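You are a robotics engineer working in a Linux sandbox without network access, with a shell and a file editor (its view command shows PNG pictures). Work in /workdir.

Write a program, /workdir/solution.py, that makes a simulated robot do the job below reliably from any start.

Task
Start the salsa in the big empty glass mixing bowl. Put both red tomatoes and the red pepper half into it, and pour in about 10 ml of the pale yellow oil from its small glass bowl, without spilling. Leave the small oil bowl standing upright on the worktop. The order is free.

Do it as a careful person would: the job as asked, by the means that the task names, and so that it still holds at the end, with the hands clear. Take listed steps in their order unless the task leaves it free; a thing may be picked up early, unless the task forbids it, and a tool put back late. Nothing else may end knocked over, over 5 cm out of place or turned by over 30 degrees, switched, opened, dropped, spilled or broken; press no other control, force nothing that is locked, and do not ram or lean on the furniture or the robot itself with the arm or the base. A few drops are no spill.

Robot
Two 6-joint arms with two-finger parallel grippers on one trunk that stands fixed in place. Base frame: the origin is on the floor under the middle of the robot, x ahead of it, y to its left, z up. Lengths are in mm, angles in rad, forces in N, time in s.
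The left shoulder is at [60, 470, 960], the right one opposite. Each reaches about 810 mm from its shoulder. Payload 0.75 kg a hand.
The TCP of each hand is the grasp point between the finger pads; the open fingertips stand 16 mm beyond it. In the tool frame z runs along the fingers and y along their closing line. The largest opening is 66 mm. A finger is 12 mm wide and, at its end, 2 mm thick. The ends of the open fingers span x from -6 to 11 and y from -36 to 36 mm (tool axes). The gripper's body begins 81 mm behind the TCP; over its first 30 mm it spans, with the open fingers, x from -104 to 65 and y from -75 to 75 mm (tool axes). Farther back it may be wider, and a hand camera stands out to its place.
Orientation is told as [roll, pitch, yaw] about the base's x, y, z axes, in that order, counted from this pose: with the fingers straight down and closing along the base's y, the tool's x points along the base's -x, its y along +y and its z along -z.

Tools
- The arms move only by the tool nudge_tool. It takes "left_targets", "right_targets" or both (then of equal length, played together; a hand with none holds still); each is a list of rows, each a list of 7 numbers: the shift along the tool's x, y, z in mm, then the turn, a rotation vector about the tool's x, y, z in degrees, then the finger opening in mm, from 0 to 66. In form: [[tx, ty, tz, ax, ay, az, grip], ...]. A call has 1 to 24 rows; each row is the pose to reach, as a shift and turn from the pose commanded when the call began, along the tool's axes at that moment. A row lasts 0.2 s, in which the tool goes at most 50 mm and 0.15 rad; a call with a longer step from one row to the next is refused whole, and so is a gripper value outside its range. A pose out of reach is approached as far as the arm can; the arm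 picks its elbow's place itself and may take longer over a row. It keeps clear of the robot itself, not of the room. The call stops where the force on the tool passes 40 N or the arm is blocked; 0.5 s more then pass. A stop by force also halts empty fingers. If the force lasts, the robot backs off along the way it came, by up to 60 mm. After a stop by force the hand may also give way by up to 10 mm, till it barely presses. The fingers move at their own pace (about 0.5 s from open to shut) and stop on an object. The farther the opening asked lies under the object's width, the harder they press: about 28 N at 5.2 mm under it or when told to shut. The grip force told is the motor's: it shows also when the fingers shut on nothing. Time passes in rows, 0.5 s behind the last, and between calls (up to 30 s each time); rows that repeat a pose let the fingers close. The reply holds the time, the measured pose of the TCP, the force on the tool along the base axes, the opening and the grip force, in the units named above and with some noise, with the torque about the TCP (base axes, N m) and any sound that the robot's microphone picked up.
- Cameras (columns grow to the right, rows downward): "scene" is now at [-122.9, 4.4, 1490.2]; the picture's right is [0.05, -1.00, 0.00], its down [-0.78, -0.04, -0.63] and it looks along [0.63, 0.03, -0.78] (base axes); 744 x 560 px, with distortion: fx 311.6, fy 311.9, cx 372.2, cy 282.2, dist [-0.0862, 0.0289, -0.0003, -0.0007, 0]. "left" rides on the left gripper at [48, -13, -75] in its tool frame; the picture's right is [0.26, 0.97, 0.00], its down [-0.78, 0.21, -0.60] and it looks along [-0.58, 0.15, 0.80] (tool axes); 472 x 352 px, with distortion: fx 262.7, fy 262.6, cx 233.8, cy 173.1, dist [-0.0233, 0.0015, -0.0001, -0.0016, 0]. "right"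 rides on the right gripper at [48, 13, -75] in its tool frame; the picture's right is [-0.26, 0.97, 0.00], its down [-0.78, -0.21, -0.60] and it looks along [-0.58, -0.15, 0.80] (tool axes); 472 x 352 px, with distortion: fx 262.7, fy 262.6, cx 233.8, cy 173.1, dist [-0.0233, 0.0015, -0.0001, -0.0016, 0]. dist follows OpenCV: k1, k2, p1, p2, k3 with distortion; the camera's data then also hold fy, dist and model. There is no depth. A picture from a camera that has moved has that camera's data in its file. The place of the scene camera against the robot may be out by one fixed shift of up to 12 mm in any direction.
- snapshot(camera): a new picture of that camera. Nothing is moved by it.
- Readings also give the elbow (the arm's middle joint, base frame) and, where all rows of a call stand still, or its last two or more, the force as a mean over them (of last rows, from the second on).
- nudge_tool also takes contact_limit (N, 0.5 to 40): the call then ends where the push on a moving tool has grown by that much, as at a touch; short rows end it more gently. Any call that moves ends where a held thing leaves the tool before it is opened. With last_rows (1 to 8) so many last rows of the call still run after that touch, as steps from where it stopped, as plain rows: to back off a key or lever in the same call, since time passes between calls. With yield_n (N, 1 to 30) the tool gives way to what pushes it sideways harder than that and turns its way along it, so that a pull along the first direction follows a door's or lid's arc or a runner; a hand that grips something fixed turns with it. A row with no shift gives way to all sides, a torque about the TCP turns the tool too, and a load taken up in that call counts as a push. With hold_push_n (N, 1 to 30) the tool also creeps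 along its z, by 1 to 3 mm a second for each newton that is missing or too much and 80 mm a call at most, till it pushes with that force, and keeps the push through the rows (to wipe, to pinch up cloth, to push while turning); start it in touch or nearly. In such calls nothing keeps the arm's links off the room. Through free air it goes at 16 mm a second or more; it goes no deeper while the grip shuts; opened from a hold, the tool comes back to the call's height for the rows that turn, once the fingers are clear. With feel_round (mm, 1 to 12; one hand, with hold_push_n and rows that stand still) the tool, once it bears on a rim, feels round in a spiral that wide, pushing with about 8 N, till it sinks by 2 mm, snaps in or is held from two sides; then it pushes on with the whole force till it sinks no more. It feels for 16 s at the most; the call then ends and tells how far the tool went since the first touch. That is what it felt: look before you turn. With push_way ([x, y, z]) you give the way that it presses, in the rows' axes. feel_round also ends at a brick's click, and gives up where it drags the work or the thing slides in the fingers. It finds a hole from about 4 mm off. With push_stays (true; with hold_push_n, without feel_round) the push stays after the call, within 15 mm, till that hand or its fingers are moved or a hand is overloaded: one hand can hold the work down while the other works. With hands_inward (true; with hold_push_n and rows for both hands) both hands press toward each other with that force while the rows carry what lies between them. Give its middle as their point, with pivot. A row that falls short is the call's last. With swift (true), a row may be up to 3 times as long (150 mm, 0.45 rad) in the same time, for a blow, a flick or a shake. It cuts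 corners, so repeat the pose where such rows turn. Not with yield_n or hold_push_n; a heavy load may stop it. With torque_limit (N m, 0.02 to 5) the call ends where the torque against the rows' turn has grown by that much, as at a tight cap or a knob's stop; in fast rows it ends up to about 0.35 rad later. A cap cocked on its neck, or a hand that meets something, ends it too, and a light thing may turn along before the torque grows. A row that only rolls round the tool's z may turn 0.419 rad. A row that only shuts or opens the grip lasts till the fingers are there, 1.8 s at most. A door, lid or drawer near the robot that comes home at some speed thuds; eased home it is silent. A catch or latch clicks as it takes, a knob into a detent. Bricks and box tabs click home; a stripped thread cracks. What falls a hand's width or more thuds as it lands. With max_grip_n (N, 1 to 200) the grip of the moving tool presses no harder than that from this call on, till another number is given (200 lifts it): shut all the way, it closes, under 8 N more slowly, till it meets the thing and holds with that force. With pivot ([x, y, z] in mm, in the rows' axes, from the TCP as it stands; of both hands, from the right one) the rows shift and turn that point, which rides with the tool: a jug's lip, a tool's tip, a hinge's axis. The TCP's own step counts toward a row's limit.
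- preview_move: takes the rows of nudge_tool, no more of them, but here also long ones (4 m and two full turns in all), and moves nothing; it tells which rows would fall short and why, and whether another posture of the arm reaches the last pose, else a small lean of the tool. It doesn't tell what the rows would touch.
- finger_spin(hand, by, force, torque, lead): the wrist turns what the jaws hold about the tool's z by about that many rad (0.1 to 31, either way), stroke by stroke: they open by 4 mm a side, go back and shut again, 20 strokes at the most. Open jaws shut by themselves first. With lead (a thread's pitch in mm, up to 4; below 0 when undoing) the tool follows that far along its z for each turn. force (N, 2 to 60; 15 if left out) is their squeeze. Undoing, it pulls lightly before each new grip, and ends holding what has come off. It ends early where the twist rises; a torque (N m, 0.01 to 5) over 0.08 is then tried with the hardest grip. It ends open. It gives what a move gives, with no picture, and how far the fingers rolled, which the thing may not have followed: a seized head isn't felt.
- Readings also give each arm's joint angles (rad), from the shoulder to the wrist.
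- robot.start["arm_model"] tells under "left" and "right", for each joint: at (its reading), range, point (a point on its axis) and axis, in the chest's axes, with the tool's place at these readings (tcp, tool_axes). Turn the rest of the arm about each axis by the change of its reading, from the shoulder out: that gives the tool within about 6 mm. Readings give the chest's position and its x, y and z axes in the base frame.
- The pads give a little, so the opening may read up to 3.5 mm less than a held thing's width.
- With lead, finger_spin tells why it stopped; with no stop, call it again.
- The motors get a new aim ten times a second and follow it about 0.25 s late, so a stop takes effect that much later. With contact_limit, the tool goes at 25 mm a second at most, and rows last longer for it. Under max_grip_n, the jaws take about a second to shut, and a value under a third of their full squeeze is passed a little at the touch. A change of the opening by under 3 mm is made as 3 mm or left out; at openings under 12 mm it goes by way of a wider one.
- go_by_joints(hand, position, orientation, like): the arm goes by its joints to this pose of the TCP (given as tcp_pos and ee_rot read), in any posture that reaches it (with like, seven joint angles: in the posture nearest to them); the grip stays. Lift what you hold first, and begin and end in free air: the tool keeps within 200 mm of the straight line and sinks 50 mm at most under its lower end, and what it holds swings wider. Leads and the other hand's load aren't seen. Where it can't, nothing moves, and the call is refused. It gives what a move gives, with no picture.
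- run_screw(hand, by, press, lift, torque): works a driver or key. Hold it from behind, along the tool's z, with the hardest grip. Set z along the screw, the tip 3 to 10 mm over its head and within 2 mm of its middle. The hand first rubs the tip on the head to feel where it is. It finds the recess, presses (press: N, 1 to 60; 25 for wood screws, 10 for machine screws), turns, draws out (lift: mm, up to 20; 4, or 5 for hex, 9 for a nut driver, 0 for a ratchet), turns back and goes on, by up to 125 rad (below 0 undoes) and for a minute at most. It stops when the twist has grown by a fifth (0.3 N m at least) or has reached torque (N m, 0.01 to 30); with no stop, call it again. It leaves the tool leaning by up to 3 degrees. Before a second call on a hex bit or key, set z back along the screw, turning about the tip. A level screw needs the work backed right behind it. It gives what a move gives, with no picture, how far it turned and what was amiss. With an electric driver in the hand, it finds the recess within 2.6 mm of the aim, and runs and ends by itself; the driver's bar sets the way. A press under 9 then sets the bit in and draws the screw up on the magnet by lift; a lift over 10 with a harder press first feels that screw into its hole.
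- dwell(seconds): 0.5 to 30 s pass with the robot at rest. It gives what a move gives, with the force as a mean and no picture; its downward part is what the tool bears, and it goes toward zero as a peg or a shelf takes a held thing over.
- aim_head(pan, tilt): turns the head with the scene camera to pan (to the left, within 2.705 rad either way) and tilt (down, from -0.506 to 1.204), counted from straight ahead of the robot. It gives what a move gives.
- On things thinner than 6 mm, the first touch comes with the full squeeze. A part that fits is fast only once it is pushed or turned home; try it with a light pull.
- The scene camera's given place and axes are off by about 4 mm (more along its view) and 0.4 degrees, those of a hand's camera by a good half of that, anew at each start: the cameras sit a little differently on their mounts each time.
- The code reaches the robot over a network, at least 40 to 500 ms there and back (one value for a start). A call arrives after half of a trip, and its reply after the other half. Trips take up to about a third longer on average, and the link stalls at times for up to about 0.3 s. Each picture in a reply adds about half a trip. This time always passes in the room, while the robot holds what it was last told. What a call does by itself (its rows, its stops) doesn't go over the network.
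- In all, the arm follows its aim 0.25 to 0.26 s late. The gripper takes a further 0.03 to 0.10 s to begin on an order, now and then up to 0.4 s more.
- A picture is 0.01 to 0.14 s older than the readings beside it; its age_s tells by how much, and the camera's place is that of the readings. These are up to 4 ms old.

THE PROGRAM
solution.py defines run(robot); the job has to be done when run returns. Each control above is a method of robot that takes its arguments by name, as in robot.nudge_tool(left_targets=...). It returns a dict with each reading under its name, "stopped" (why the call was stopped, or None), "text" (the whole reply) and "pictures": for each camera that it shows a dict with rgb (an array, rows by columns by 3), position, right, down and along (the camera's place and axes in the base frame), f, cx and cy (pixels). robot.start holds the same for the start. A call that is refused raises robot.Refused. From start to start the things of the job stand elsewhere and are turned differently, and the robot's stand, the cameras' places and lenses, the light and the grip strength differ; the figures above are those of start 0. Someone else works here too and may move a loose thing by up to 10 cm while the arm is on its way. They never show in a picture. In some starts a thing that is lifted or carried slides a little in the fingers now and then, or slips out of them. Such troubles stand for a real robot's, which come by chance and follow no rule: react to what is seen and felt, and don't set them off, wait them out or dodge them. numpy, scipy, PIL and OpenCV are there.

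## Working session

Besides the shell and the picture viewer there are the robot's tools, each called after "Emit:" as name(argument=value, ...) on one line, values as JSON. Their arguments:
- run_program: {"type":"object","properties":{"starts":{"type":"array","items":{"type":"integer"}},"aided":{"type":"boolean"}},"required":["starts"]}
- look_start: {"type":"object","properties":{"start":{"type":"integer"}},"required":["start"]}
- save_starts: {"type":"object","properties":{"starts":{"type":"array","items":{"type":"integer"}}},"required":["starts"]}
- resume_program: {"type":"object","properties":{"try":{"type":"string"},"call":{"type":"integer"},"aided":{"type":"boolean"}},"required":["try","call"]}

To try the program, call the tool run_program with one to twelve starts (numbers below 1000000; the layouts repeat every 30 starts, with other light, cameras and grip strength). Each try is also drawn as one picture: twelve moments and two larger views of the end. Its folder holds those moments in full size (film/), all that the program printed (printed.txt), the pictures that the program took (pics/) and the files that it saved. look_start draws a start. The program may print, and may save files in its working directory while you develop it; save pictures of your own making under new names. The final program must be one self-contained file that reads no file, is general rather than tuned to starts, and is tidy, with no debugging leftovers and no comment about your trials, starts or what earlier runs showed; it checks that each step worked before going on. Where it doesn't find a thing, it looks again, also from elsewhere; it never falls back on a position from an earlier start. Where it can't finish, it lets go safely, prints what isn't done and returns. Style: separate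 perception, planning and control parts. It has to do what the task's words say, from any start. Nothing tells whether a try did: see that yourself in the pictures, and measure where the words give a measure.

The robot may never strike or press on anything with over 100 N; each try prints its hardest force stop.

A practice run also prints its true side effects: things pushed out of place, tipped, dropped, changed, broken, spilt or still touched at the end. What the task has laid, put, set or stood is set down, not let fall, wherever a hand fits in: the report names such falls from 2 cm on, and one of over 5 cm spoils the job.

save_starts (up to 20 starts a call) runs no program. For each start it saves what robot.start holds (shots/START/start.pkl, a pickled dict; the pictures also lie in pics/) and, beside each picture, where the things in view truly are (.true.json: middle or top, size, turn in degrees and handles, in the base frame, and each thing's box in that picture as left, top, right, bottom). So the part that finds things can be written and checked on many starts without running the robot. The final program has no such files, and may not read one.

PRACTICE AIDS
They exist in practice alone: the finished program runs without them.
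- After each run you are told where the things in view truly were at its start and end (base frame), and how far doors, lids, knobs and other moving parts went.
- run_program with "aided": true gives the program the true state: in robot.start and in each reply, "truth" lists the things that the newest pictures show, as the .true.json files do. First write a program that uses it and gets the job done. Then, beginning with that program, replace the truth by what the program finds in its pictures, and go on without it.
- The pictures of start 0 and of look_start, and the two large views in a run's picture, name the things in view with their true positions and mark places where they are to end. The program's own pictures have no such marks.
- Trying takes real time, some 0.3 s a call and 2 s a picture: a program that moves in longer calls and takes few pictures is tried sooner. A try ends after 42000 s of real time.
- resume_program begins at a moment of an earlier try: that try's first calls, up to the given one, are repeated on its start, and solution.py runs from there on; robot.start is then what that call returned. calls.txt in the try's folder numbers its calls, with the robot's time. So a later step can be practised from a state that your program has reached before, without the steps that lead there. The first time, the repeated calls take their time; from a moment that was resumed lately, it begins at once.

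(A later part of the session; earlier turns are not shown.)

```bash
cd /workdir; cat src/c_find.py
```

```text
# ---------------------------------------------------------------- perception: the things of the job

ZONE = np.array([[200.0, -540.0], [830.0, 480.0]])     # the part of the worktop that the hands can reach
MOVED = 130.0                                          # how far a thing may have been moved between two looks
TOMATO_RADIUS = 23.5
PEPPER_HEIGHT = 29.0
BIG_RIM, BIG_HEIGHT = 102.0, 98.0
SMALL_RIM, SMALL_HEIGHT = 39.5, 38.0


def in_zone(point):
    return bool(np.all(point[:2] > ZONE[0]) and np.all(point[:2] < ZONE[1]))


def in_sight(view, centre):
    return view.shows(centre + 42 * heading(np.arange(16)[None] * np.pi / 8)).mean() > 0.8


def disc_kernel(inner, outer, step):
    n = int(outer / step) + 1
    x, y = np.mgrid[-n:n + 1, -n:n + 1] * step
    return x, y, ((np.hypot(x, y) >= inner) & (np.hypot(x, y) <= outer)).astype(np.float32)


def disc(radius):
    return cv2.getStructuringElement(cv2.MORPH_ELLIPSE, (2 * radius + 1,) * 2)


def facing(view, point):
    """A frame at the point whose z runs along the camera's line of sight."""
    sight = unit(point - view.pose.p)
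    across = unit(np.cross(sight, view.pose.R[:, 1]))
    return Pose(point, np.column_stack([across, np.cross(sight, across), sight]))


def convolve(image, kernel):
    return cv2.filter2D(image.astype(np.float32), -1, kernel, borderType=cv2.BORDER_CONSTANT)


def fit_circle(points, centre, radius, scale):
    fit = least_squares(lambda x: norm(points[:, :2] - x[:2]) - x[2], [centre[0], centre[1], radius],
                        loss="cauchy", f_scale=scale)
    return at_height(fit.x, centre[2]), fit.x[2], np.abs(fit.fun)


def find_mixing_bowl(views, last=None):
    """The middle of the big bowl's foot, from the edges that run round its rim; or None. Where it was last is favoured."""
    step = 2.0
    points = plane_grid(ZONE[0] - BIG_RIM, ZONE[1] + BIG_RIM, step, TOP + BIG_HEIGHT)
    x, y, _ = disc_kernel(0, BIG_RIM + 8, step)
    ring = np.exp(-0.5 * ((np.hypot(x, y) - BIG_RIM) / 2.5) ** 2)
    ring /= ring.sum()
    twice = 2 * np.arctan2(y, x)
    score, cover = 0.0, 0.0
    for view in views:
        seen = cv2.erode(view.shows(points).astype(np.uint8), np.ones((3, 3), np.uint8)) > 0
        if not seen.any():
            continue
        grey = blur(view.grey, max(0.3, 0.4 * step * view.f / (view.pose.p[2] - TOP)))
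        gx, gy = np.gradient(blur(view.sample(grey, points, cv2.INTER_CUBIC), 0.5))
        energy = blur(gx * gx + gy * gy, 1)
        weight = seen / (energy + 2 * np.median(energy[seen]) + 1e-9)
        score += convolve(blur(gx * gx - gy * gy, 1) * weight, ring * np.cos(twice))
        score += convolve(blur(2 * gx * gy, 1) * weight, ring * np.sin(twice))
        cover += convolve(seen, ring)
    if not np.any(cover):
        return None
    score /= np.maximum(cover, 0.8 * cover.max())
    if last is not None:
        distance = norm((points - last)[..., :2])
        score += 0.08 * (distance < 7) - 0.1 * (distance > MOVED)
    best = np.unravel_index(score.argmax(), score.shape)
    rival = score[norm(points - points[best]) > 30].max()
    return at_height(points[best], TOP) if score[best] > max(0.25, 1.2 * rival) else None


def spot_oil(view, not_at, last=None):
    """Roughly where a pale yellow disc lies on bare worktop, near where it was last and outside the given circles; or None."""
    step = 2.0
    points = plane_grid(ZONE[0] - 60, ZONE[1] + 60, step, TOP + 15)
    seen = view.shows(points)
    if not seen.any():
        return None
    tint = view.sample(blur(view.tint, 1), points)
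    tint -= masked_blur(tint, seen & (np.abs(tint - np.median(tint[seen])) < 0.05), 30)
    oily = np.clip(tint / 0.06, 0, 1) * seen

    def share(mask, inner, outer):
        kernel = disc_kernel(inner, outer, step)[2]
        return convolve(mask, kernel) / np.maximum(convolve(seen, kernel), 0.6 * kernel.sum())

    score = share(oily * (tint < 0.3), 0, 27) - 2 * share(oily, 38, 60)
    for centre, radius in not_at:
        score[norm((points - centre)[..., :2]) < radius] = 0
    if last is not None:
        score[norm(points - last) > MOVED] = 0
    best = np.unravel_index(score.argmax(), score.shape)
    return points[best] if score[best] > 0.45 and in_zone(points[best]) else None


def oil_level(radius):
    """The oil's height over the small bowl's foot when its surface has this radius."""
    return 16.1 + (radius - 32.45) / 0.68


def oil_volume(radius):
    return 28.0 + np.pi * (radius ** 3 - 32.45 ** 3) / (3 * 0.68) / 1000


def oil_edge(view, centre, radius, reach):
    """Points near the circle where the oil's tint ends."""
    angles, step = np.linspace(0, 2 * np.pi, 120, endpoint=False), 0.2
    offsets = np.arange(-reach - 2, reach + 2, step)
    points = centre + heading(angles)[:, None] * (radius + offsets)[:, None]
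    tint = np.pad(view.sample(view.tint, points), ((6, 6), (0, 0)), mode="wrap")
    fall = -np.gradient(cv2.GaussianBlur(tint, (0, 0), sigmaX=3, sigmaY=1)[6:-6], axis=1) / step
    edge = []
    for angle, row, seen in zip(angles, fall, view.shows(points)):
        k = 10 + row[10:-10].argmax()
        if seen[max(k - 8, 0):k + 9].all() and row[k] > max(0.012, row[k - 1], row[k + 1]):
            edge.append(centre + heading(angle) * (radius + offsets[k] + step * peak_offset(*row[k - 1:k + 2])))
    return np.reshape(edge, (-1, 3))


def measure_oil(view, rough, scale, known=None):
    """The standing small bowl's foot, the radius of the oil in it, and the share of its edge that was seen; or None.

    With a known radius, the rough place is that of an earlier measurement and the search is narrower.
    """
    radius = known or 31.0
    centre = at_height(rough, TOP + scale * oil_level(radius / scale))
    for reach in (4, 2, 1.5) if known else (9, 4, 2, 1.5):
        centre = view.on_plane(view.project(centre), TOP + scale * oil_level(radius / scale))
        edge = oil_edge(view, centre, radius, reach)
        if len(edge) < 30:
            return None
        centre, radius, misses = fit_circle(edge, centre, radius, reach / 6)
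        if not 22 < radius < 38:
            return None
    share = np.sum(misses < 0.5) / 120
    return (at_height(centre, TOP), radius, share) if share > 0.3 else None


class Vegetable:
    """A red thing: its kind, its middle, and its outline from above."""

    def __init__(self, kind, centre, outline):
        self.kind, self.centre, self.outline = kind, centre, outline


def redness(view):
    ratio = blur(np.log((view.rgb[..., 0] + 8) / (view.rgb[..., 1] + 8)), 0.6)
    return ratio - np.median(ratio[view.free > 0])


def red_patches(view, points):
    """Which of a grid's points look red."""
    red = view.sample(redness(view), points) > 0.55
    return cv2.morphologyEx(red.astype(np.uint8), cv2.MORPH_OPEN, np.ones((3, 3), np.uint8)) > 0


def round_things(outline, tolerance):
    """The middles of tomato-sized circles that follow most of their length along a flat outline."""
    found = []
    for start in outline[::max(1, len(outline) // 10)]:
        guess = at_height(start + TOMATO_RADIUS * unit(outline.mean(0) - start), 0)
        near = outline[norm(outline - guess[:2]) < 1.35 * TOMATO_RADIUS]
        centre, radius, _ = fit_circle(near, guess, TOMATO_RADIUS, tolerance)
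        rim = outline[np.abs(norm(outline - centre[:2]) - radius) < tolerance] - centre[:2]
        sectors = len(set(np.floor(np.arctan2(rim[:, 1], rim[:, 0]) / (np.pi / 12))))
        if sectors >= 17 and abs(radius - TOMATO_RADIUS) < 3.5 and all(norm(centre - other) > 20 for other in found):
            found.append(centre)
    return found


def find_vegetables(view):
    """The tomatoes and the pepper half in a picture."""
    ratio, found = redness(view), []
    mask = cv2.morphologyEx((ratio > 0.55).astype(np.uint8), cv2.MORPH_OPEN, np.ones((3, 3), np.uint8))
    mask = cv2.morphologyEx(mask, cv2.MORPH_CLOSE, np.ones((3, 3), np.uint8))
    for contour in cv2.findContours(mask, cv2.RETR_EXTERNAL, cv2.CHAIN_APPROX_NONE)[0]:
        pixels = contour[:, 0].astype(float)
        centre = view.on_plane(pixels.mean(0), TOP + 22)
        if len(pixels) < 16 or not in_zone(centre):
            continue
        pixels += 0.5 * unit(pixels - pixels.mean(0) + 1e-6)
        # The outline as seen square on, in mm at the thing's distance.
        frame, rays = facing(view, centre), view.rays(pixels)
        sight = frame.R[:, 2]
        flat = frame.inner(view.pose.p + rays * (norm(centre - view.pose.p) / (rays @ sight))[:, None])[:, :2]
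        size = np.sqrt(cv2.contourArea(flat.astype(np.float32)) / np.pi)
        around = view.on_plane(view.project(frame.outer(np.c_[1.3 * flat, np.zeros(len(flat))])), TOP)[None]
        seen = view.shows(around)
        if not 18 < size < 45 or not seen.any() or np.percentile(view.sample(ratio, around)[seen], 30) > 0.2:
            continue
        balls = round_things(flat, 0.7 + 0.25 * norm(centre - view.pose.p) / view.f)
        if len(balls) == 2 or (balls and size < 1.13 * TOMATO_RADIUS):
            for ball in balls:
                middle = view.on_plane(view.project(frame.outer(ball)), TOP + 22)
                found.append(Vegetable("tomato", middle, middle + TOMATO_RADIUS * heading(np.arange(24) * np.pi / 12)))
        elif size > 24:
            outline = view.on_plane(pixels, TOP + PEPPER_HEIGHT)
            # From aside the near flank shows below the cut face; take it off the outline.
            away = unit(at_height(sight, 0))
            nearness = np.clip(-2 * unit(outline - outline.mean(0)) @ away, 0, 1)
            outline += nearness[:, None] * away * 24 * (-1 / sight[2] - 1)
            moments = cv2.moments(outline[:, :2].astype(np.float32))
            middle = np.array([moments["m10"] / moments["m00"], moments["m01"] / moments["m00"], TOP + PEPPER_HEIGHT])
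            found.append(Vegetable("pepper half", middle, outline))
    return found


def vegetable_shift(view, points):
    """How far, on the level, a red thing lies from these points on its skin; None if it is not near them."""
    centre, reach, half = points.mean(0), 16, 60
    grid = plane_grid(centre - half - reach, centre + half + reach + 0.5, 1.0, centre[2])
    red = red_patches(view, grid)
    evidence = red.astype(np.float32) - (view.shows(grid) & ~red)
    best_match, shift = 0.55, None
    for size in (1.0, 1.06, 1.12, 1.18):
        outline = (view.on_plane(view.project(centre + size * (points - centre)), centre[2]) - centre + half)[:, 1::-1]
        expected = cv2.fillConvexPoly(np.zeros((2 * half + 1,) * 2, np.float32), cv2.convexHull(np.int32(outline + 0.5)), 1)
        pattern = 2 * expected - cv2.dilate(expected, disc(6))
        fit = blur(cv2.matchTemplate(evidence, pattern, cv2.TM_CCORR), 1.5)
        best = np.array(np.unravel_index(fit.argmax(), fit.shape))
        seen = cv2.matchTemplate(np.abs(evidence), np.abs(pattern), cv2.TM_CCORR)[tuple(best)]
        if seen > 0.35 * expected.sum() and fit.max() > best_match * seen and np.abs(best - reach).max() < reach:
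            best_match, shift = fit.max() / seen, at_height(best - reach, 0)
    return shift


def bowl_contents(view, bowl):
    """The red area in the mixing bowl, and the middles of balls that cover it, counted from the bowl's foot."""
    level = bowl + 29 * UP
    square = facing(view, level).outer(plane_grid((-100, -100), (100, 100), 1.0, 0))
    places = view.on_plane(view.project(square), level[2]) - bowl
    # The glass rim cuts a band out of what lies behind it.
    red = cv2.morphologyEx(np.uint8(red_patches(view, square)), cv2.MORPH_CLOSE, disc(7)) * (norm(places[..., :2]) < 90)
    depth, balls = blur(cv2.distanceTransform(red, cv2.DIST_L2, 5), 2), []
    while depth.max() > 13:
        best = np.unravel_index(depth.argmax(), depth.shape)
        balls.append(places[best])
        depth[norm(square - square[best]) < 27] = 0
    return float(red.sum()), balls


class Survey:
    """Where the things of the job are, by the newest pictures that show them."""

    def __init__(self, robot):
        self.robot = robot
        robot.aim_head(pan=0.0, tilt=0.75)
        self.scene = self.from_head()
        self.worktop = Worktop(self.scene)
        self.bowl, self.oil, self.vegetables, self.not_oil = None, None, [], []

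    def from_head(self):
        return View(self.robot.snapshot(camera="scene")["pictures"]["scene"])

    def update(self, *hand_views, holding=None):
        """Takes in a new picture from the head, and those given. Tells whether they show the mixing bowl."""
        self.scene = self.from_head()
        views = [*hand_views, self.scene]
        bowl = find_mixing_bowl(views if self.bowl is None else views[-1:], self.bowl)
        if bowl is not None:
            self.bowl = bowl
        if self.bowl is not None and holding != "oil bowl":
            self.update_oil(views)
        if self.bowl is not None and holding in (None, "oil bowl"):
            self.update_vegetables(views)
        return bowl is not None

    def update_oil(self, views):
        not_at = [(self.bowl, BIG_RIM)] + [(spot, 40) for spot in self.not_oil]
        spots = (spot_oil(view, not_at, self.oil) for view in views if self.oil is None or in_sight(view, self.oil))
        self.oil = next((spot for spot in spots if spot is not None), self.oil)

    def update_vegetables(self, views):
        hidden = [thing for thing in self.vegetables if not any(in_sight(view, thing.centre) for view in views)]
        self.vegetables = []
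        for thing in sum(map(find_vegetables, views), []) + hidden:
            outside = norm((thing.centre - self.bowl)[:2]) > 78
            if outside and all(norm(thing.centre - other.centre) > 35 for other in self.vegetables):
                self.vegetables.append(thing)
```

```bash
cd /workdir; cat src/d_plan.py
```

```text
# ---------------------------------------------------------------- planning: shapes and obstacles

BOWL_FLOOR = TOP + 6
SAFE = TOP + BIG_HEIGHT + 20     # things travel above this height
LIP_HEIGHT = BIG_HEIGHT + 44     # over the worktop, when pouring: all of the small bowl stays above the big one's rim
PAD = np.array([3.3, 0.0, 0.0])  # the middle between the finger pads, on the tool
BALL = PAD + [0.0, 0.0, 6.0]     # the middle of a held tomato, on the tool


def along(corners, spacing):
    """Points on the lines from corner to corner."""
    corners = np.array(corners, float)
    return np.vstack([np.linspace(a, b, int(norm(b - a) / spacing) + 2) for a, b in zip(corners, corners[1:])])


def rings(levels, count=16):
    return np.vstack([radius * heading(np.arange(count) * 2 * np.pi / count) + height * UP for radius, height in levels])


@lru_cache(None)
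def hand_shape(opening, mirror):
    """Points on the hand's outline, in the tool's frame."""
    finger = [(16, -1, 9, 36), (0, -7, 11, 41), (-20, -14, 17, 49), (-40, -21, 25, 59), (-55, -27, 29, 62), (-72, -23, 21, 60)]
    parts = [along([(level[edge], side * (level[3] - (OPEN - opening) / 2), level[0]) for level in finger], 10)
             for edge in (1, 2) for side in (-1, 1)]
    boxes = [(-23, 23, -76, 76, (-79, -99)), (-30, 30, -30, 30, (-79,)), (38, 62, 2, 22, (-72, -92)),
             (-112, -60, -23, 23, (-96, -136)), (-42, 25, -25, 25, (-99, -135)), (-28, 28, -28, 28, (-165, -200))]
    for x0, x1, y0, y1, levels in boxes:
        parts += [along([(x0, y0, z), (x1, y0, z), (x1, y1, z), (x0, y1, z), (x0, y0, z)], 16) for z in levels]
    return np.unique(np.vstack(parts), axis=0) * [1, mirror, 1]


def vegetable_shape(thing):
    """Points on a vegetable as it lies."""
    if thing.kind == "tomato":
        return thing.centre + 24.5 * rings([(np.cos(a), 0.92 * np.sin(a)) for a in np.linspace(-1.5, 1.5, 7)], 10)
    outline = thing.outline[::max(1, len(thing.outline) // 16)] - thing.centre
    return thing.centre + np.vstack([outline * share - UP * depth for share, depth in ((1, 0), (0.9, 13), (0.6, 24), (0.25, 28))])


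SMALL_BOWL_SHAPE = rings([(25, 0), (33, 12), (38, 26), (41, 29), (41, 38)])


class Room:
    """What a hand has to keep clear of: the mixing bowl's wall, and lumps given as (middle, radius, top)."""

    WALL = np.array([(0, 3), (48, 3), (60, 11), (73, 26), (83, 41), (90, 56), (95, 72), (97, 80), (100, 84), (100, 96)])
    GAPS = cv2.distanceTransform(cv2.polylines(np.ones((300, 300), np.uint8), [WALL.astype(np.int32)], False, 0),
                                 cv2.DIST_L2, 5) - 3

    def __init__(self, bowl, lumps=()):
        self.bowl = bowl
        self.lumps = np.array([(*centre[:2], radius, top) for centre, radius, top in lumps]).reshape(-1, 4)

    def without(self, point):
        return Room(self.bowl, [(lump, lump[2], lump[3]) for lump in self.lumps if norm(lump[:2] - point[:2]) > 25])

    def clearance(self, points):
        """The least gap between these points and any obstacle; below 0 where they meet one."""
        points = points[points[:, 2] < SAFE]
        if len(points) == 0:
            return 20.0
        radius = np.hypot(points[:, 0] - self.bowl[0], points[:, 1] - self.bowl[1])
        gap = self.GAPS[np.clip(points[:, 2] - TOP + 0.5, 0, 299).astype(int), np.minimum(radius + 0.5, 299).astype(int)].min()
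        if len(self.lumps):
            aside = norm(points[:, None, :2] - self.lumps[:, :2]) - self.lumps[:, 2]
            gap = min(gap, np.maximum(aside, points[:, None, 2] - self.lumps[:, 3]).min())
        return float(gap)

    def resting_heights(self, contents, places, shapes, margin):
        """How low each shape's origin can come over each place, over the bowl and the balls that lie in it."""
        grid = plane_grid(self.bowl - 250, self.bowl + 250, 2, 0)[..., :2]
        profile = TOP + np.where(self.GAPS < margin, np.arange(300)[:, None], 0).max(0)
        floor = profile[np.minimum(norm(grid - self.bowl[:2]) + 0.5, 299).astype(int)]
        for ball in contents:
            rise = (TOMATO_RADIUS + margin / 2) ** 2 - norm(grid - ball[:2]) ** 2
            floor = np.maximum(floor, (ball[2] + np.sqrt(np.abs(rise))) * (rise > 0))
        heights = []
        for place in places:
            cells = np.clip((place[:, None, :2] + shapes[..., :2] - grid[0, 0]) / 2 + 0.5, 0, 249).astype(int)
            heights.append((floor[cells[..., 0], cells[..., 1]] - shapes[..., 2]).max(1))
        return np.array(heights)

    def cost(self, way, shape, wanted=10.0):
        """What it costs to move the shape along the way: nothing with the wanted gap, everything with none."""
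        gap = self.clearance(way[-1].outer(shape))
        if gap > 0:
            for pose in subdivide(way, 15, 0.15):
                gap = min(gap, self.clearance(pose.outer(shape)))
        return np.inf if gap <= 0 else (max(0.0, wanted - gap) / 4) ** 2


def subdivide(way, step, swing):
    poses = [way[0]]
    for a, b in zip(way, way[1:]):
        distance, angle = a.gap(b)
        count = int(max(distance / step, angle / swing)) + 1
        poses += [a.toward(b, (k + 1) / count) for k in range(count)]
    return poses


# ---------------------------------------------------------------- planning: ways of one hand

def cheapest(costs, complete, tries=20000):
    """The best plan, or None. complete(index, spare) gives a candidate's extra cost and plan, or None."""
    best, best_cost = None, np.inf
    for flat in np.argsort(costs, axis=None)[:tries]:
        index = np.unravel_index(flat, costs.shape)
        if costs[index] >= best_cost - 0.1:
            break
        result = complete(*index, best_cost - costs[index])
        if result:
            best_cost, best = costs[index] + result[0], result[1]
    return best


class Grasp:
    """How to take a thing: the way in, the way out, the opening, and the thing's shape on the tool."""

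    def __init__(self, way_in, way_out, opening, shape):
        self.way_in, self.way_out, self.opening, self.shape = way_in, way_out, opening, shape
        self.pose = way_in[-1]

    def place(self):
        return self.pose.outer(self.shape).mean(0)

    def shifted(self, shift):
        return Grasp(*([pose.shifted(shift) for pose in way] for way in (self.way_in, self.way_out)), self.opening, self.shape)


class Release:
    """How to lay a thing into the mixing bowl: the way in, the pose in which to let go, and how far it then drops."""

    def __init__(self, way_in, pose, fall):
        self.way_in, self.pose, self.fall = way_in, pose, fall


class Planner:
    """Searches for poses and ways that one arm can reach and that keep clear of the room."""

    LEANS = (0.15, 0.3, 0.42, 0.54, 0.66, 0.78, 0.9, 1.0)

    def __init__(self, calibration, mirror):
        self.calibration, self.chain, self.mirror = calibration, calibration.chain, mirror
        # The reach that is left unused: in a stretched arm the joints' friction reads as a force that stops it.
        self.spare = 25.0
        turns = [(0.0, 0.0)] + [(side, lean) for lean in self.LEANS for side in np.arange(-6, 6) * np.pi / 6]
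        self.axes = np.array([tool_axes(side, lean, side - twist) for side, lean in turns for twist in np.arange(-7, 8) * 0.39])

    def azimuth(self, point):
        return bearing(point - self.calibration.shoulder())

    def axes_at(self, point):
        return turn(UP * self.azimuth(point)) @ self.axes

    def strain(self, places, axes):
        """How awkward tool poses are: leaning, twisted or near the end of the arm's reach. Infinite beyond it."""
        arm = places + axes @ self.chain.wrist - self.calibration.shoulder()
        spare = self.calibration.reach() - norm(arm)
        side = np.cross(UP, unit(arm * [1, 1, 0]))
        lean = np.arccos(np.clip(-axes[..., 2, 2], -1, 1))
        twist = np.arctan2(np.sum(axes[..., 0] * side, -1), np.sum(axes[..., 1] * side, -1))
        cost = (lean / 0.6) ** 2 + (np.sum(axes[..., 2] * side, -1) / 0.6) ** 2 + (twist / 1.8) ** 2
        return np.where(spare > self.spare, cost + (np.maximum(55 - spare, 0) / 22) ** 2, np.inf)

    def spare_reach(self, pose):
        return self.calibration.reach() - norm(pose.outer(self.chain.wrist) - self.calibration.shoulder())

    def within_reach(self, pose, spare):
        """The pose, drawn level toward the shoulder until that much of the arm's reach is left."""
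        arm = pose.outer(self.chain.wrist) - self.calibration.shoulder()
        allowed = np.sqrt(max((self.calibration.reach() - spare) ** 2 - arm[2] ** 2, 0))
        return pose.shifted(-unit(at_height(arm, 0)) * max(0.0, norm(arm[:2]) - allowed))

    def lifted(self, pose, height):
        """A pose that much higher, in which the arm is not stretched farther than is easy, or than it was."""
        return self.within_reach(pose.shifted(UP * height), np.clip(self.spare_reach(pose), self.spare, 45))

    def raised(self, pose, shape):
        return self.lifted(pose, max(0.0, SAFE - pose.outer(shape)[:, 2].min()))

    def can_follow(self, way):
        q = None
        for pose in subdivide(way, 60, 0.4):
            q = self.calibration.joints(pose, q)
            if q is None or not self.chain.allows(q, 0.07) or q[4] < 0.25:
                return False
        return True

    def crossing(self, q, goal, shape):
        """Poses from these readings to the goal's posture, on a way by the joints that stays high."""
        end = self.calibration.joints(goal)
        if end is None:
            raise Trouble("a pose is out of reach")
        shares = np.linspace(0, 1, int(np.abs(end - q).max() / 0.15) + 3)
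        for arch in np.arange(0, 0.5, 0.05):
            way = [self.calibration.tool(q + t * (end - q) - np.eye(6)[1] * arch * np.sin(np.pi * t)) for t in shares]
            lowest = [pose.outer(shape)[:, 2].min() for pose in way]
            if min(lowest) > min(lowest[0], lowest[-1], SAFE) - 3:
                break
        return way[1:-1] + [goal]

    def viewpoint(self, room, target, slant=(0, 0)):
        """A high pose from which the camera sees the target between the open fingers, from above or at a slant."""
        camera, hand, axes = self.calibration.camera_on_tool(), hand_shape(OPEN, self.mirror), self.axes_at(target)
        sights = axes @ camera.R @ unit(np.array([0, -0.33, 1]))
        drop = ((camera.p - hand) @ axes[:, 2].T).max(0)
        distances = np.maximum(205, (SAFE + drop - target[2]) / np.maximum(-sights[:, 2], 0.1))
        places = target - sights * distances[:, None] - axes @ camera.p
        costs = self.strain(places, axes) + 12 * norm(sights - [*slant, -1]) ** 2

        def complete(i, spare):
            line = target - sights[i] * np.arange(30, 150, 8)[:, None]
            extra = 0 if room is None else np.clip(25 - Room(room.bowl).clearance(line), 0, 25) / 10
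            pose = Pose(places[i], axes[i])
            return (extra, pose) if extra < spare and self.can_follow([pose]) else None

        return cheapest(costs, complete)

    def complete_grasp(self, room, pose, opening, back, body, spare):
        """The extra cost and the Grasp that end at this pose, or None. The body is the thing's shape as it lies."""
        hand = hand_shape(opening, self.mirror)
        if pose.outer(hand)[:, 2].min() < TOP + 3 or room.clearance(pose.outer(hand)) <= 0:
            return None
        near = pose.shifted(-back * pose.R[:, 2])
        way_in = [self.raised(near, hand), near, pose]
        cost = room.cost(way_in, hand)
        if cost >= spare:
            return None
        # What stands under the mixing bowl's rim is first drawn out from under it.
        overhang = max(0.0, BIG_RIM + 12 - norm((body - room.bowl)[:, :2]).min())
        free = pose.shifted(12 * UP + overhang * unit(at_height(body.mean(0) - room.bowl, 0)))
        shape = pose.inner(body)
        loaded = np.vstack([hand, shape])
        way_out = [pose, free, self.raised(free, loaded)]
        cost += room.cost(way_out[1:], loaded, 6)
        if cost >= spare or not self.can_follow(way_in + way_out[1:]):
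            return None
        return cost, Grasp(way_in, way_out, opening, shape)

    def grasp_vegetable(self, room, thing):
        if thing.kind == "tomato":
            axes = self.axes_at(thing.centre)
            middles, costs = thing.centre + 3 * UP - 3 * axes[:, :, 2], (axes[:, 2, 1] / 0.35) ** 2
        else:
            options = [(middle, tool_axes(angle + flip - np.pi / 2, lean), cost)
                       for middle, angle, cost in spans(thing) for flip in (0, np.pi) for lean in np.arange(-0.9, 0.91, 0.15)]
            if not options:
                return None
            middles, axes, costs = map(np.array, zip(*options))
        places, body = middles - axes @ PAD, vegetable_shape(thing)
        return cheapest(costs + self.strain(places, axes),
                        lambda i, spare: self.complete_grasp(room, Pose(places[i], axes[i]), OPEN, 52, body, spare))

    def release(self, room, contents, shape, opening):
        """The Release that lays the held shape lowest into the mixing bowl, or None."""
        hand, axes = hand_shape(opening, self.mirror), self.axes_at(room.bowl)
        axes = axes[self.strain(room.bowl + 50 * UP - 45 * heading(self.azimuth(room.bowl)), axes) < 6]
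        spots = np.vstack([rings([(radius, 0)], max(1, radius // 3)) for radius in (0, 16, 26, 34, 42, 50)])
        places = room.bowl + spots[:, None] - axes @ shape.mean(0)
        for points, margin, first in ((shape, 3, True), (hand[hand[:, 2] > -140], 6, False)):
            heights = room.resting_heights(contents, places, points @ axes.transpose(0, 2, 1), margin)
            places[..., 2] = heights if first else np.maximum(places[..., 2], heights)
        falls = places[..., 2] + (shape @ axes[:, 2].T).min(0) - BOWL_FLOOR
        # The first thing goes to one side, which leaves room for the others.
        aside = norm(spots - 40 * heading(self.azimuth(room.bowl) + 1.1 * self.mirror)) / 16
        costs = (falls / 8) ** 2 + 0.4 * self.strain(places, axes) + (norm(spots) / 60 if len(contents) else aside)[:, None] ** 2
        loaded = np.vstack([hand, shape])

        def complete(k, i, spare):
            pose = Pose(places[k, i], axes[i])
            way = [self.raised(pose, loaded), self.lifted(pose, 35), pose]
            cost = room.cost(way[:2] + [way[1].toward(pose, 0.8)], loaded, 6)
            return (cost, Release(way[:2], pose, falls[k, i])) if cost < spare and self.can_follow(way) else None

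        return cheapest(np.where(falls < 44, costs, np.inf), complete, 1500)

    def meeting(self, other, bowl, ball):
        """Poses near the mixing bowl in which this hand offers the ball on its tool and the other takes it; or None."""
        offer = tool_axes(self.mirror * np.pi / 2, 1.0, self.mirror * np.pi / 2)
        take = tool_axes(other.mirror * np.pi / 2, 1.0, np.pi)
        spots = np.linspace(at_height(bowl, SAFE + 45), [300, 0, SAFE + 45], 16)
        costs = self.strain(spots - offer @ ball, offer) + other.strain(spots - take @ BALL, take) + norm(spots - spots[0]) / 60

        def complete(i, spare):
            poses = Pose(spots[i] - offer @ ball, offer), Pose(spots[i] - take @ BALL, take)
            return (0, poses) if self.can_follow(poses[:1]) and other.can_follow(poses[1:]) else None

        return cheapest(costs, complete)

    def free_place(self, room):
        """A Grasp, to be run backward, that lays a tomato on a free spot on this arm's side of the mixing bowl; or None."""
        for offset in plane_grid((0, 170), (90, 330), 40, 22).reshape(-1, 3):
            ball = Vegetable("tomato", room.bowl + offset * [1, -self.mirror, 1], None)
            grasp = room.clearance(vegetable_shape(ball)) > 10 and self.grasp_vegetable(room, ball)
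            if grasp:
                return grasp
        return None

    def pinch(self, room, foot, tilt):
        """A Grasp of the small bowl by its wall, from which it can be poured into the mixing bowl."""
        options = []
        for side in self.azimuth(foot) + np.arange(24) * np.pi / 12:
            outward = heading(side)
            fingers, closing = -np.cos(0.3) * UP - np.sin(0.3) * outward, np.cos(0.3) * outward - np.sin(0.3) * UP
            square = np.column_stack([np.cross(self.mirror * closing, fingers), self.mirror * closing, fingers])
            pad = foot + SMALL_HEIGHT * UP + 40.3 * outward + 8 * fingers
            for slant in (0, 0.25, -0.25, 0.5, -0.5, 0.75, -0.75):
                axes = turn(closing * slant) @ square
                options.append((pad - axes @ (PAD + [0, 0, 8]), axes, (slant / 0.25) ** 2))
        places, axes, costs = map(np.array, zip(*options))

        def complete(i, spare):
            result = self.complete_grasp(room, Pose(places[i], axes[i]), 22, 40, foot + SMALL_BOWL_SHAPE, spare)
            if result:
                grasp = result[1]
                if self.pour(room, grasp.way_out[-1], grasp.pose.inverse() @ Pose(foot, np.eye(3)), tilt):
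                    return result
            return None

        return cheapest(costs + self.strain(places, axes), complete)

    def put_back(self, room, grasp):
        """The Grasp, run backward, that sets its thing down on the nearest free spot; or None."""
        for shift in rings([(0, 0)], 1).tolist() + rings([(25, 0), (50, 0), (75, 0)], 12).tolist():
            pose = grasp.pose.shifted(shift)
            body = pose.outer(grasp.shape)
            result = room.clearance(body) > 0 and self.complete_grasp(room, pose, grasp.opening, 45, body, np.inf)
            if result:
                return result[1]
        return None

    def pour(self, room, start, held, tilt):
        """A Pour for the small bowl that sits on the tool as held, carried upright from the start pose."""
        loaded = np.vstack([hand_shape(4, self.mirror), held.outer(SMALL_BOWL_SHAPE)])
        pinched, outward = bearing(held.inner(PAD)), turn(UP * self.azimuth(room.bowl))
        sides = [(side, ((abs(side) - 1.9) / 0.5) ** 2 + 1.5 * (side < 0)) for side in (1.55, 1.9, 2.3, 2.7, -1.55, -1.9, -2.3)]
        spots = np.vstack([rings([(radius, LIP_HEIGHT)], max(1, radius // 5)) for radius in (0, 25, 42)]) @ outward.T
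        pours, costs = [], []
        for side, cost in sides:
            spout = held @ Pose(np.zeros(3), turn(UP * (pinched + self.mirror * side)))
            for swing in np.arange(-12, 13) * 0.2:
                pours.append(Pour(spout, bearing(start.R @ spout.R[:, 0]) + swing, room.bowl))
                costs.append(cost + (swing / 2) ** 2)
        strain = 0
        for angle in (Pour.READY, tilt + 0.08):
            poses = [pour.pose(angle) for pour in pours]
            strain += 0.5 * self.strain(spots[:, None] + [pose.p for pose in poses], np.array([pose.R for pose in poses]))
        costs = strain + costs + (norm(spots[:, None, :2]) / 35) ** 2

        def complete(k, i, spare):
            pour = Pour(pours[i].spout, pours[i].direction, room.bowl + spots[k])
            if room.clearance(pour.pose(tilt).outer(loaded)) <= 0:
                return None
            pour.way_in = [self.raised(pour.pose(0), loaded), pour.pose(Pour.READY)]
            way = pour.way_in + [pour.pose(angle) for angle in np.linspace(Pour.READY, tilt + 0.08, 5)[1:]]
            cost = room.cost(way, loaded, 12)
            return (cost, pour) if cost < spare and self.can_follow([start] + way) else None

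        return cheapest(costs, complete, 3000)


class Pour:
    """Tool poses that tilt the small bowl about its lip. The spout is the bowl's pose on the tool, x toward the lip."""

    READY = 0.3      # a tilt at which the oil is still far from the lip

    def __init__(self, spout, direction, lip):
        self.spout, self.direction, self.lip, self.way_in = spout, direction, lip, []

    def pose(self, tilt):
        axes = turn(UP * self.direction) @ turn([0, tilt, 0])
        return Pose(self.lip - axes @ [SMALL_RIM, 0, SMALL_HEIGHT], axes) @ self.spout.inverse()

    def tipping(self, peak):
        """One pose for each row: briskly over to the peak tilt and straight back, since a trickle clings to the glass."""
        over, back = np.arange(peak, self.READY, -0.05)[::-1], np.arange(peak, self.READY, -0.08)
        return [self.pose(tilt) for tilt in (*over, *back, self.READY)]


def pouring_tilt(volume):
    """The peak tilt of a brisk tip after which the small bowl keeps this much oil."""
    return np.radians(np.interp(volume, [2, 6.5, 10, 14.6, 18.4, 28, 38, 50], [67, 57, 52.3, 47.9, 45.5, 39, 33.5, 28]))


def spans(thing):
    """Where the fingers can close across an outline: the middle, the closing line's bearing, and a cost."""
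    outline = along(np.vstack([thing.outline, thing.outline[:1]]), 1.0) - thing.centre
    for angle in np.arange(0, np.pi, 0.13):
        closing, aside = heading(angle), heading(angle + np.pi / 2)
        depth, offset = outline @ closing, outline @ aside
        for shift in np.arange(-12, 13, 3):
            strips = [depth[np.abs(offset - shift - nudge) < 8] for nudge in (-3, 0, 3)]
            if min(map(len, strips)) == 0:
                continue
            ends = np.array([(strip.min(), strip.max()) for strip in strips])
            width, slopes = ends[1, 1] - ends[1, 0], (ends[2] - ends[0]) / 6
            if 30 < width < OPEN - 4:
                cost = (max(width - 52, 0) / 4) ** 2 + np.sum((slopes / 0.25) ** 2) + (shift / 9) ** 2
                yield thing.centre + closing * ends[1].mean() + aside * shift - 3 * UP, angle, cost
```

```bash
cd /workdir; cat src/e_arm.py src/x_dbg.py
```

```text
# ---------------------------------------------------------------- control: one arm

class Blocked(Trouble):
    """A move that the robot has stopped by itself."""


def rows_between(start, end):
    return subdivide([start, end], 45, 0.14)[1:]


class Arm:
    """Moves one hand to true poses, leading each soft joint by what its friction and sag take."""

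    SAG = np.array([0.0, -0.008, -0.004, 0.0, 0.0, 0.0])
    FRICTION = np.array([0.003, 0.013, 0.009, 0.004, 0.006, 0.003])
    # A lead that is left standing lets the joints creep on. This one lets the hand settle and never rise.
    SETTLING = np.array([0.0, 0.013, 0.006, 0.0, 0.0, 0.0])

    def __init__(self, robot, side):
        start = robot.start
        self.robot, self.side, self.mirror = robot, side, 1 if side == "right" else -1
        chest = Pose(start["chest position"], Rotation.from_matrix(np.array(start["chest axes"]).T).as_matrix())
        self.chain = Chain(start["arm_model"][side], chest)
        self.read(start)
        self.aim = self.settled = self.reading
        picture = (start["pictures"] if side in start["pictures"] else robot.snapshot(camera=side)["pictures"])[side]
        self.calibration = Calibration(self.chain, self.reading.inverse() @ View(picture).pose)
        self.planner = Planner(self.calibration, self.mirror)
        self.home, self.way_back = Pose([300, -470 * self.mirror, 1160], FINGERS_DOWN), []
        self.sag, self.friction, self.way = self.SAG.copy(), self.FRICTION.copy(), np.zeros(6)
        self.grip, self.fingertips_seen = self.width, 0
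        self.holds, self.grasp, self.held_width = None, None, 0.0

    def read(self, reply):
        self.reply = reply
        self.reading = Pose(reply[self.side + "_tcp_pos"],
                            Rotation.from_euler("xyz", reply[self.side + "_ee_rot"]).as_matrix() @ FINGERS_DOWN)
        q = np.array(reply[self.side + "_joint angles"], float)[self.chain.used]
        finer = self.chain.inverse(self.reading, q)
        self.q = finer if finer is not None and np.abs(finer - q).max() < 0.01 else q
        self.width = reply[self.side + "_width"]

    @property
    def pose(self):
        return self.calibration.tool(self.q)

    def play(self, aims, **options):
        """Sends the aims as rows."""
        for first in range(0, len(aims), 24):
            part = aims[first:first + 24]
            rows = [[*map(float, self.aim.inner(aim.p)), *map(float, np.degrees(turn_of(self.aim.R.T @ aim.R))),
                     float(self.grip)] for aim in part]
            reply = self.robot.nudge_tool(**{self.side + "_targets": rows}, **options)
            self.read(reply)
            stopped = reply["stopped"] or ""
            self.aim = self.reading if stopped else part[-1]
            if self.holds and (self.width < 0.4 * self.held_width or "left the tool" in stopped):
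                # The fingers open on the spot, so that they carry off nothing that they have shut on instead.
                lost = self.holds
                self.let_go(min(OPEN, round(self.held_width) + 14))
                raise Trouble(f"the {lost} slipped out of the {self.side} hand")
            if stopped:
                raise Blocked(f"the {self.side} arm was {stopped}")

    def paced(self, poses, step, swing):
        """One pose for each row, along straight lines through the poses, easing in and out."""
        poses = [self.pose] + list(poses)
        spans = [max(d / step, a / swing, 1e-6) for d, a in (u.gap(v) for u, v in zip(poses, poses[1:]))]
        marks = np.r_[0, np.cumsum(spans)]
        count = int(np.ceil(marks[-1])) + (2 if marks[-1] > 0.5 else 0)
        speeds = np.minimum(1, np.minimum(np.arange(1, count + 1), np.arange(count, 0, -1)) / 3)
        paced = []
        for mark in np.cumsum(speeds) / speeds.sum() * marks[-1]:
            k = min(int(np.searchsorted(marks, mark)), len(spans)) - 1
            paced.append(poses[k].toward(poses[k + 1], (mark - marks[k]) / spans[k]))
        return paced

    def follow(self, poses):
        """Moves through the poses, one in each row."""
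        q, track = self.q, []
        for pose in poses:
            q = self.calibration.joints(self.planner.within_reach(pose, 12), q)
            if q is None or not self.chain.allows(q, -0.03):
                raise Trouble(f"the {self.side} arm cannot reach along its way")
            track.append(q)
        last, aims, moved = self.q, [], np.zeros(6, bool)
        for q in track:
            goes = np.abs(q - last) > 0.0012
            moved |= goes
            self.way, last = np.where(goes, np.sign(q - last), self.way), np.where(goes, q, last)
            aims += rows_between(aims[-1] if aims else self.aim, self.leading(q))
        self.settled = self.chain.forward(q + self.sag + self.SETTLING)[0]
        self.play(aims + aims[-1:] + (aims[-1:] + rows_between(aims[-1], self.settled) if self.holds == "oil bowl" else []))
        miss = np.clip(q - self.q, -0.02, 0.02) * moved
        self.sag = np.clip(self.sag + 0.6 * miss, self.SAG - 0.03, self.SAG + 0.03)
        self.friction = np.clip(self.friction + 0.3 * miss * self.way, 0.3 * self.FRICTION, 2.5 * self.FRICTION)
        if np.abs(q - self.q).max() > 0.035:
            # More than friction explains: the robot has cut the command short, so take it from the readings.
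            self.aim = self.settled = self.leading(self.q)

    def leading(self, q):
        return self.chain.forward(q + self.sag + self.way * self.friction)[0]

    def rest_of(self, way):
        """The part of the way that lies ahead of the hand."""
        way, here = subdivide(way, 10, 0.05), self.pose
        nearest = np.argmin([np.dot(here.gap(pose), (1, 150)) for pose in way])
        return way[min(nearest + 1, len(way) - 1):]

    def go(self, *poses, within=None, step=30.0, swing=0.09, stops=4):
        """Moves through the poses and, with a tolerance, corrects until the last is met.

        In free air a stop comes from the joints' friction, so the move is taken up again after that many of them.
        """
        corrections = 4 if within else 0
        while True:
            start = self.pose
            try:
                self.follow(self.paced(poses, step, swing))
            except Blocked:
                if self.planner.spare_reach(self.pose) < self.planner.spare + 20:
                    self.planner.spare = min(self.planner.spare + 3, 40)
                if stops == 0:
                    raise
                poses, stops = self.rest_of([start, *poses]), stops - 1
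                continue
            distance, angle = self.pose.gap(poses[-1])
            if corrections == 0 or (distance < within and angle < within / 150):
                return
            poses, corrections = poses[-1:], corrections - 1

    def descend(self, *poses, **options):
        """Goes in among the things, and remembers the way out."""
        self.way_back = [*poses[::-1], self.pose, *self.way_back[1:]]
        self.go(*poses, stops=0, **options)

    def withdraw(self):
        """Goes back out along the way that it remembers."""
        if self.way_back:
            self.go(*self.rest_of(self.way_back), step=14, swing=0.04)
        self.way_back = []

    def travel(self, goal, **options):
        """Moves from one high pose to another, over everything. The oil bowl goes straight, which keeps it upright."""
        shape = hand_shape(OPEN, self.mirror)
        if self.holds == "oil bowl":
            self.go(goal, step=15, swing=0.04, **options)
        elif self.holds:
            self.go(*self.planner.crossing(self.q, goal, np.vstack([shape, self.grasp.shape])), step=22, swing=0.07, **options)
        else:
            self.go(*self.planner.crossing(self.q, goal, shape), step=36, swing=0.11, **options)

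    def park(self):
        """Takes the hand out of the way, if it is empty."""
        self.withdraw()
        if not self.holds:
            self.grip = OPEN
            if self.pose.gap(self.home)[0] > 40:
                self.travel(self.home)

    def take(self, name, grasp, force, least, most):
        """Shuts the fingers on a thing whose width should lie between least and most."""
        self.grip = 0.0
        self.play(rows_between(self.aim, self.settled) + [self.settled] * 2, max_grip_n=force)
        if not least < self.width < most:
            self.let_go(grasp.opening)
            raise Trouble(f"the fingers missed the {name}")
        self.holds, self.grasp, self.held_width = name, grasp, self.width

    def let_go(self, opening):
        self.holds, self.grip = None, opening
        self.play([self.aim] * 3)

    def look(self, worktop):
        """A new picture of this hand's camera, with its true pose."""
        view = View(self.robot.snapshot(camera=self.side)["pictures"][self.side])
        read = view.pose @ self.calibration.mount.inverse()
        q = self.chain.inverse(read, self.q)
        if q is not None and np.abs(q - self.q).max() < 0.03:
            self.q = q
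        if self.width > OPEN - 1 and self.fingertips_seen < 6:
            for tip, pixel in fingertips(view, self.calibration.camera_on_tool(), self.mirror):
                self.calibration.learn_fingertip(view, tip, pixel)
                self.fingertips_seen += 1
        view.pose = self.calibration.camera(self.q)
        cov = worktop.locate(view, self.calibration.count < 2, [(self.pose.p, 30)] if self.holds else [])
        view.located = cov is not None
        if view.located:
            self.calibration.learn(self.q, view.pose, cov)
            view.pose = self.calibration.camera(self.q)
        return view


import pickle, time, traceback
np.set_printoptions(suppress=True, precision=2, linewidth=200)
LOG=[]; CALLS=[]
import builtins
OUT=open('log.txt','w')
def print(*a):
    builtins.print(*a,file=OUT,flush=True)
    if str(a[0]).startswith(('POURED','Done','Not done')): builtins.print(*a)
class Rec:
    def __init__(s,r): s.r=r; s.start=r.start; s.Refused=r.Refused; s.n=0; s.t=0; s.truth=r.start.get('truth')
    def __getattr__(s,name):
        f=getattr(s.r,name)
        def g(**kw):
            if s.n>int(LIMIT): raise KeyboardInterrupt('too many calls')
            rep=f(**kw); s.n+=1; s.t=rep.get('t',s.t)
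            if 'truth' in rep: s.truth=rep['truth']
            if name in('nudge_tool','dwell'):
                s.rep=rep; CALLS.append((s.n,name,kw,{k:v for k,v in rep.items() if k not in('pictures','text','truth')}))
                for line in rep['text'].split('\n'):
                    if line and not line.startswith(('t:','left_','right_','chest','head','left joints','right joints','truth')) and 'stops so far' not in line: print('  [%d] TEXT'%s.n,line[:120])
            if name=='snapshot': s.pic=rep['pictures'][kw['camera']]
            return rep
        return g
LIMIT=400
def PR(p): return (p.p,p.R)
def keep(robot,tag,view,**kw):
    LOG.append(dict(tag=tag,n=robot.n,t=robot.t,pic=robot.pic,pose=PR(view.pose),truth=robot.truth,**kw))
def caller():
    return '/'.join(f.name for f in traceback.extract_stack()[:-2] if f.name in vars(Job) and f.name not in('repeat',))
_go,_look,_scene,_take,_let,_update=Arm.go,Arm.look,Survey.from_head,Arm.take,Arm.let_go,Survey.update
def go(arm,*poses,**kw):
    n=arm.robot.n; _go(arm,*poses,**kw); a=arm.pose; b=poses[-1]; r=arm.robot.rep
    print('[%d %.0fs] go'%(arm.robot.n,arm.robot.t),caller().split('/')[-1],arm.side[0],b.p.round(),'lean %.2f'%np.arccos(-b.R[2,2]),'sp %.0f'%arm.planner.spare_reach(a),'calls',arm.robot.n-n,'err',(a.p-b.p).round(1),np.degrees(turn_of(a.R@b.R.T)).round(1),'w',arm.width,'F %.0f'%norm(np.array(r[arm.side+'_contact_force'])))
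def look(arm,W):
    e=arm.calibration.camera(arm.q); v=_look(arm,W)
    print('[%d] look'%arm.robot.n,arm.side[0],v.located,'upd',(v.pose.p-e.p).round(1),np.degrees(turn_of(v.pose.R@e.R.T)).round(1),'scale %.4f+-%.4f'%(arm.calibration.scale(),arm.calibration.cov[12,12]**.5))
    keep(arm.robot,caller(),v,side=arm.side,tool=PR(arm.pose),q=arm.q,width=arm.width,x=arm.calibration.x.copy(),located=v.located,holds=arm.holds,shape=arm.grasp.shape if arm.holds else None)
    return v
def scene(s):
    v=_scene(s); keep(s.robot,'scene '+caller(),v,side='scene'); return v
def take(arm,*a):
    try: _take(arm,*a)
    finally: print('[%d] TAKE'%arm.robot.n,a[0],arm.width,arm.robot.rep[arm.side+'_finger_force'])
def let(arm,o):
    w=arm.width; _let(arm,o); print('[%d] LETGO'%arm.robot.n,w,'->',arm.width)
def update(s,*a,**k):
    r=_update(s,*a,**k); print('   survey',r,'bowl',None if s.bowl is None else s.bowl[:2],'oil',None if s.oil is None else s.oil[:2].round(),[(t.kind[:3],*map(int,t.centre[:2].round())) for t in s.vegetables]); return r
Arm.go,Arm.look,Survey.from_head,Arm.take,Arm.let_go,Survey.update=go,look,scene,take,let,update
def spy(name,show=lambda r,a:r,owner=None):
    f=getattr(owner,name) if owner else globals()[name]
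    def g(*a,**k):
        r=f(*a,**k); print('  ',name,None if r is None else show(r,a)); return r
    if owner: setattr(owner,name,g)
    else: globals()[name]=g
spy('measure_oil',lambda r,a:'%s %.2f ml share %.2f'%(r[0][:2],oil_volume(r[1]/a[2]),r[2])); spy('vegetable_shift'); spy('bowl_contents',lambda r,a:(r[0],[b[:2] for b in r[1]])); spy('pouring_tilt',lambda r,a:np.degrees(r))
spy('release',lambda r,a:'fall %.0f at %s'%(r.fall,(r.pose.outer(a[3]).mean(0)-a[1].bowl).round()),Planner)
_run=run
def run(robot):
    robot=Rec(robot)
    try: _run(robot)
    except KeyboardInterrupt as e: print(e)
    finally: pickle.dump((robot.start,LOG),open('log.pkl','wb')); pickle.dump(CALLS,open('calls.pkl','wb'))
_tipping=Pour.tipping
def tipping(pour,tilt):
    LOG.append(dict(tag='pour',n=0,tilt=tilt,spout=PR(pour.spout),direction=pour.direction,lip=pour.lip)); print('PEAK %.1f'%np.degrees(tilt)); return _tipping(pour,tilt)
Pour.tipping=tipping
_tip=Job.tip_oil_bowl
def tip(self,arm,held):
    LOG.append(dict(tag='held',n=0,held=PR(held))); _tip(self,arm,held)
Job.tip_oil_bowl=tip
_left=Job.left_to_do
def left(job):
    print('POURED',[round(float(job.oil_in_bowl(k)),1) for k in range(len(job.oil_radii))],[round(float(oil_volume(r/job.oil_arm.calibration.scale())),1) for r in job.close_radii],TROUBLES); return _left(job)
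Job.left_to_do=left
TROUBLES=[]
_ti=Trouble.__init__
def ti(s,*a): TROUBLES.append(a[0][:70]); _ti(s,*a)
Trouble.__init__=ti
```

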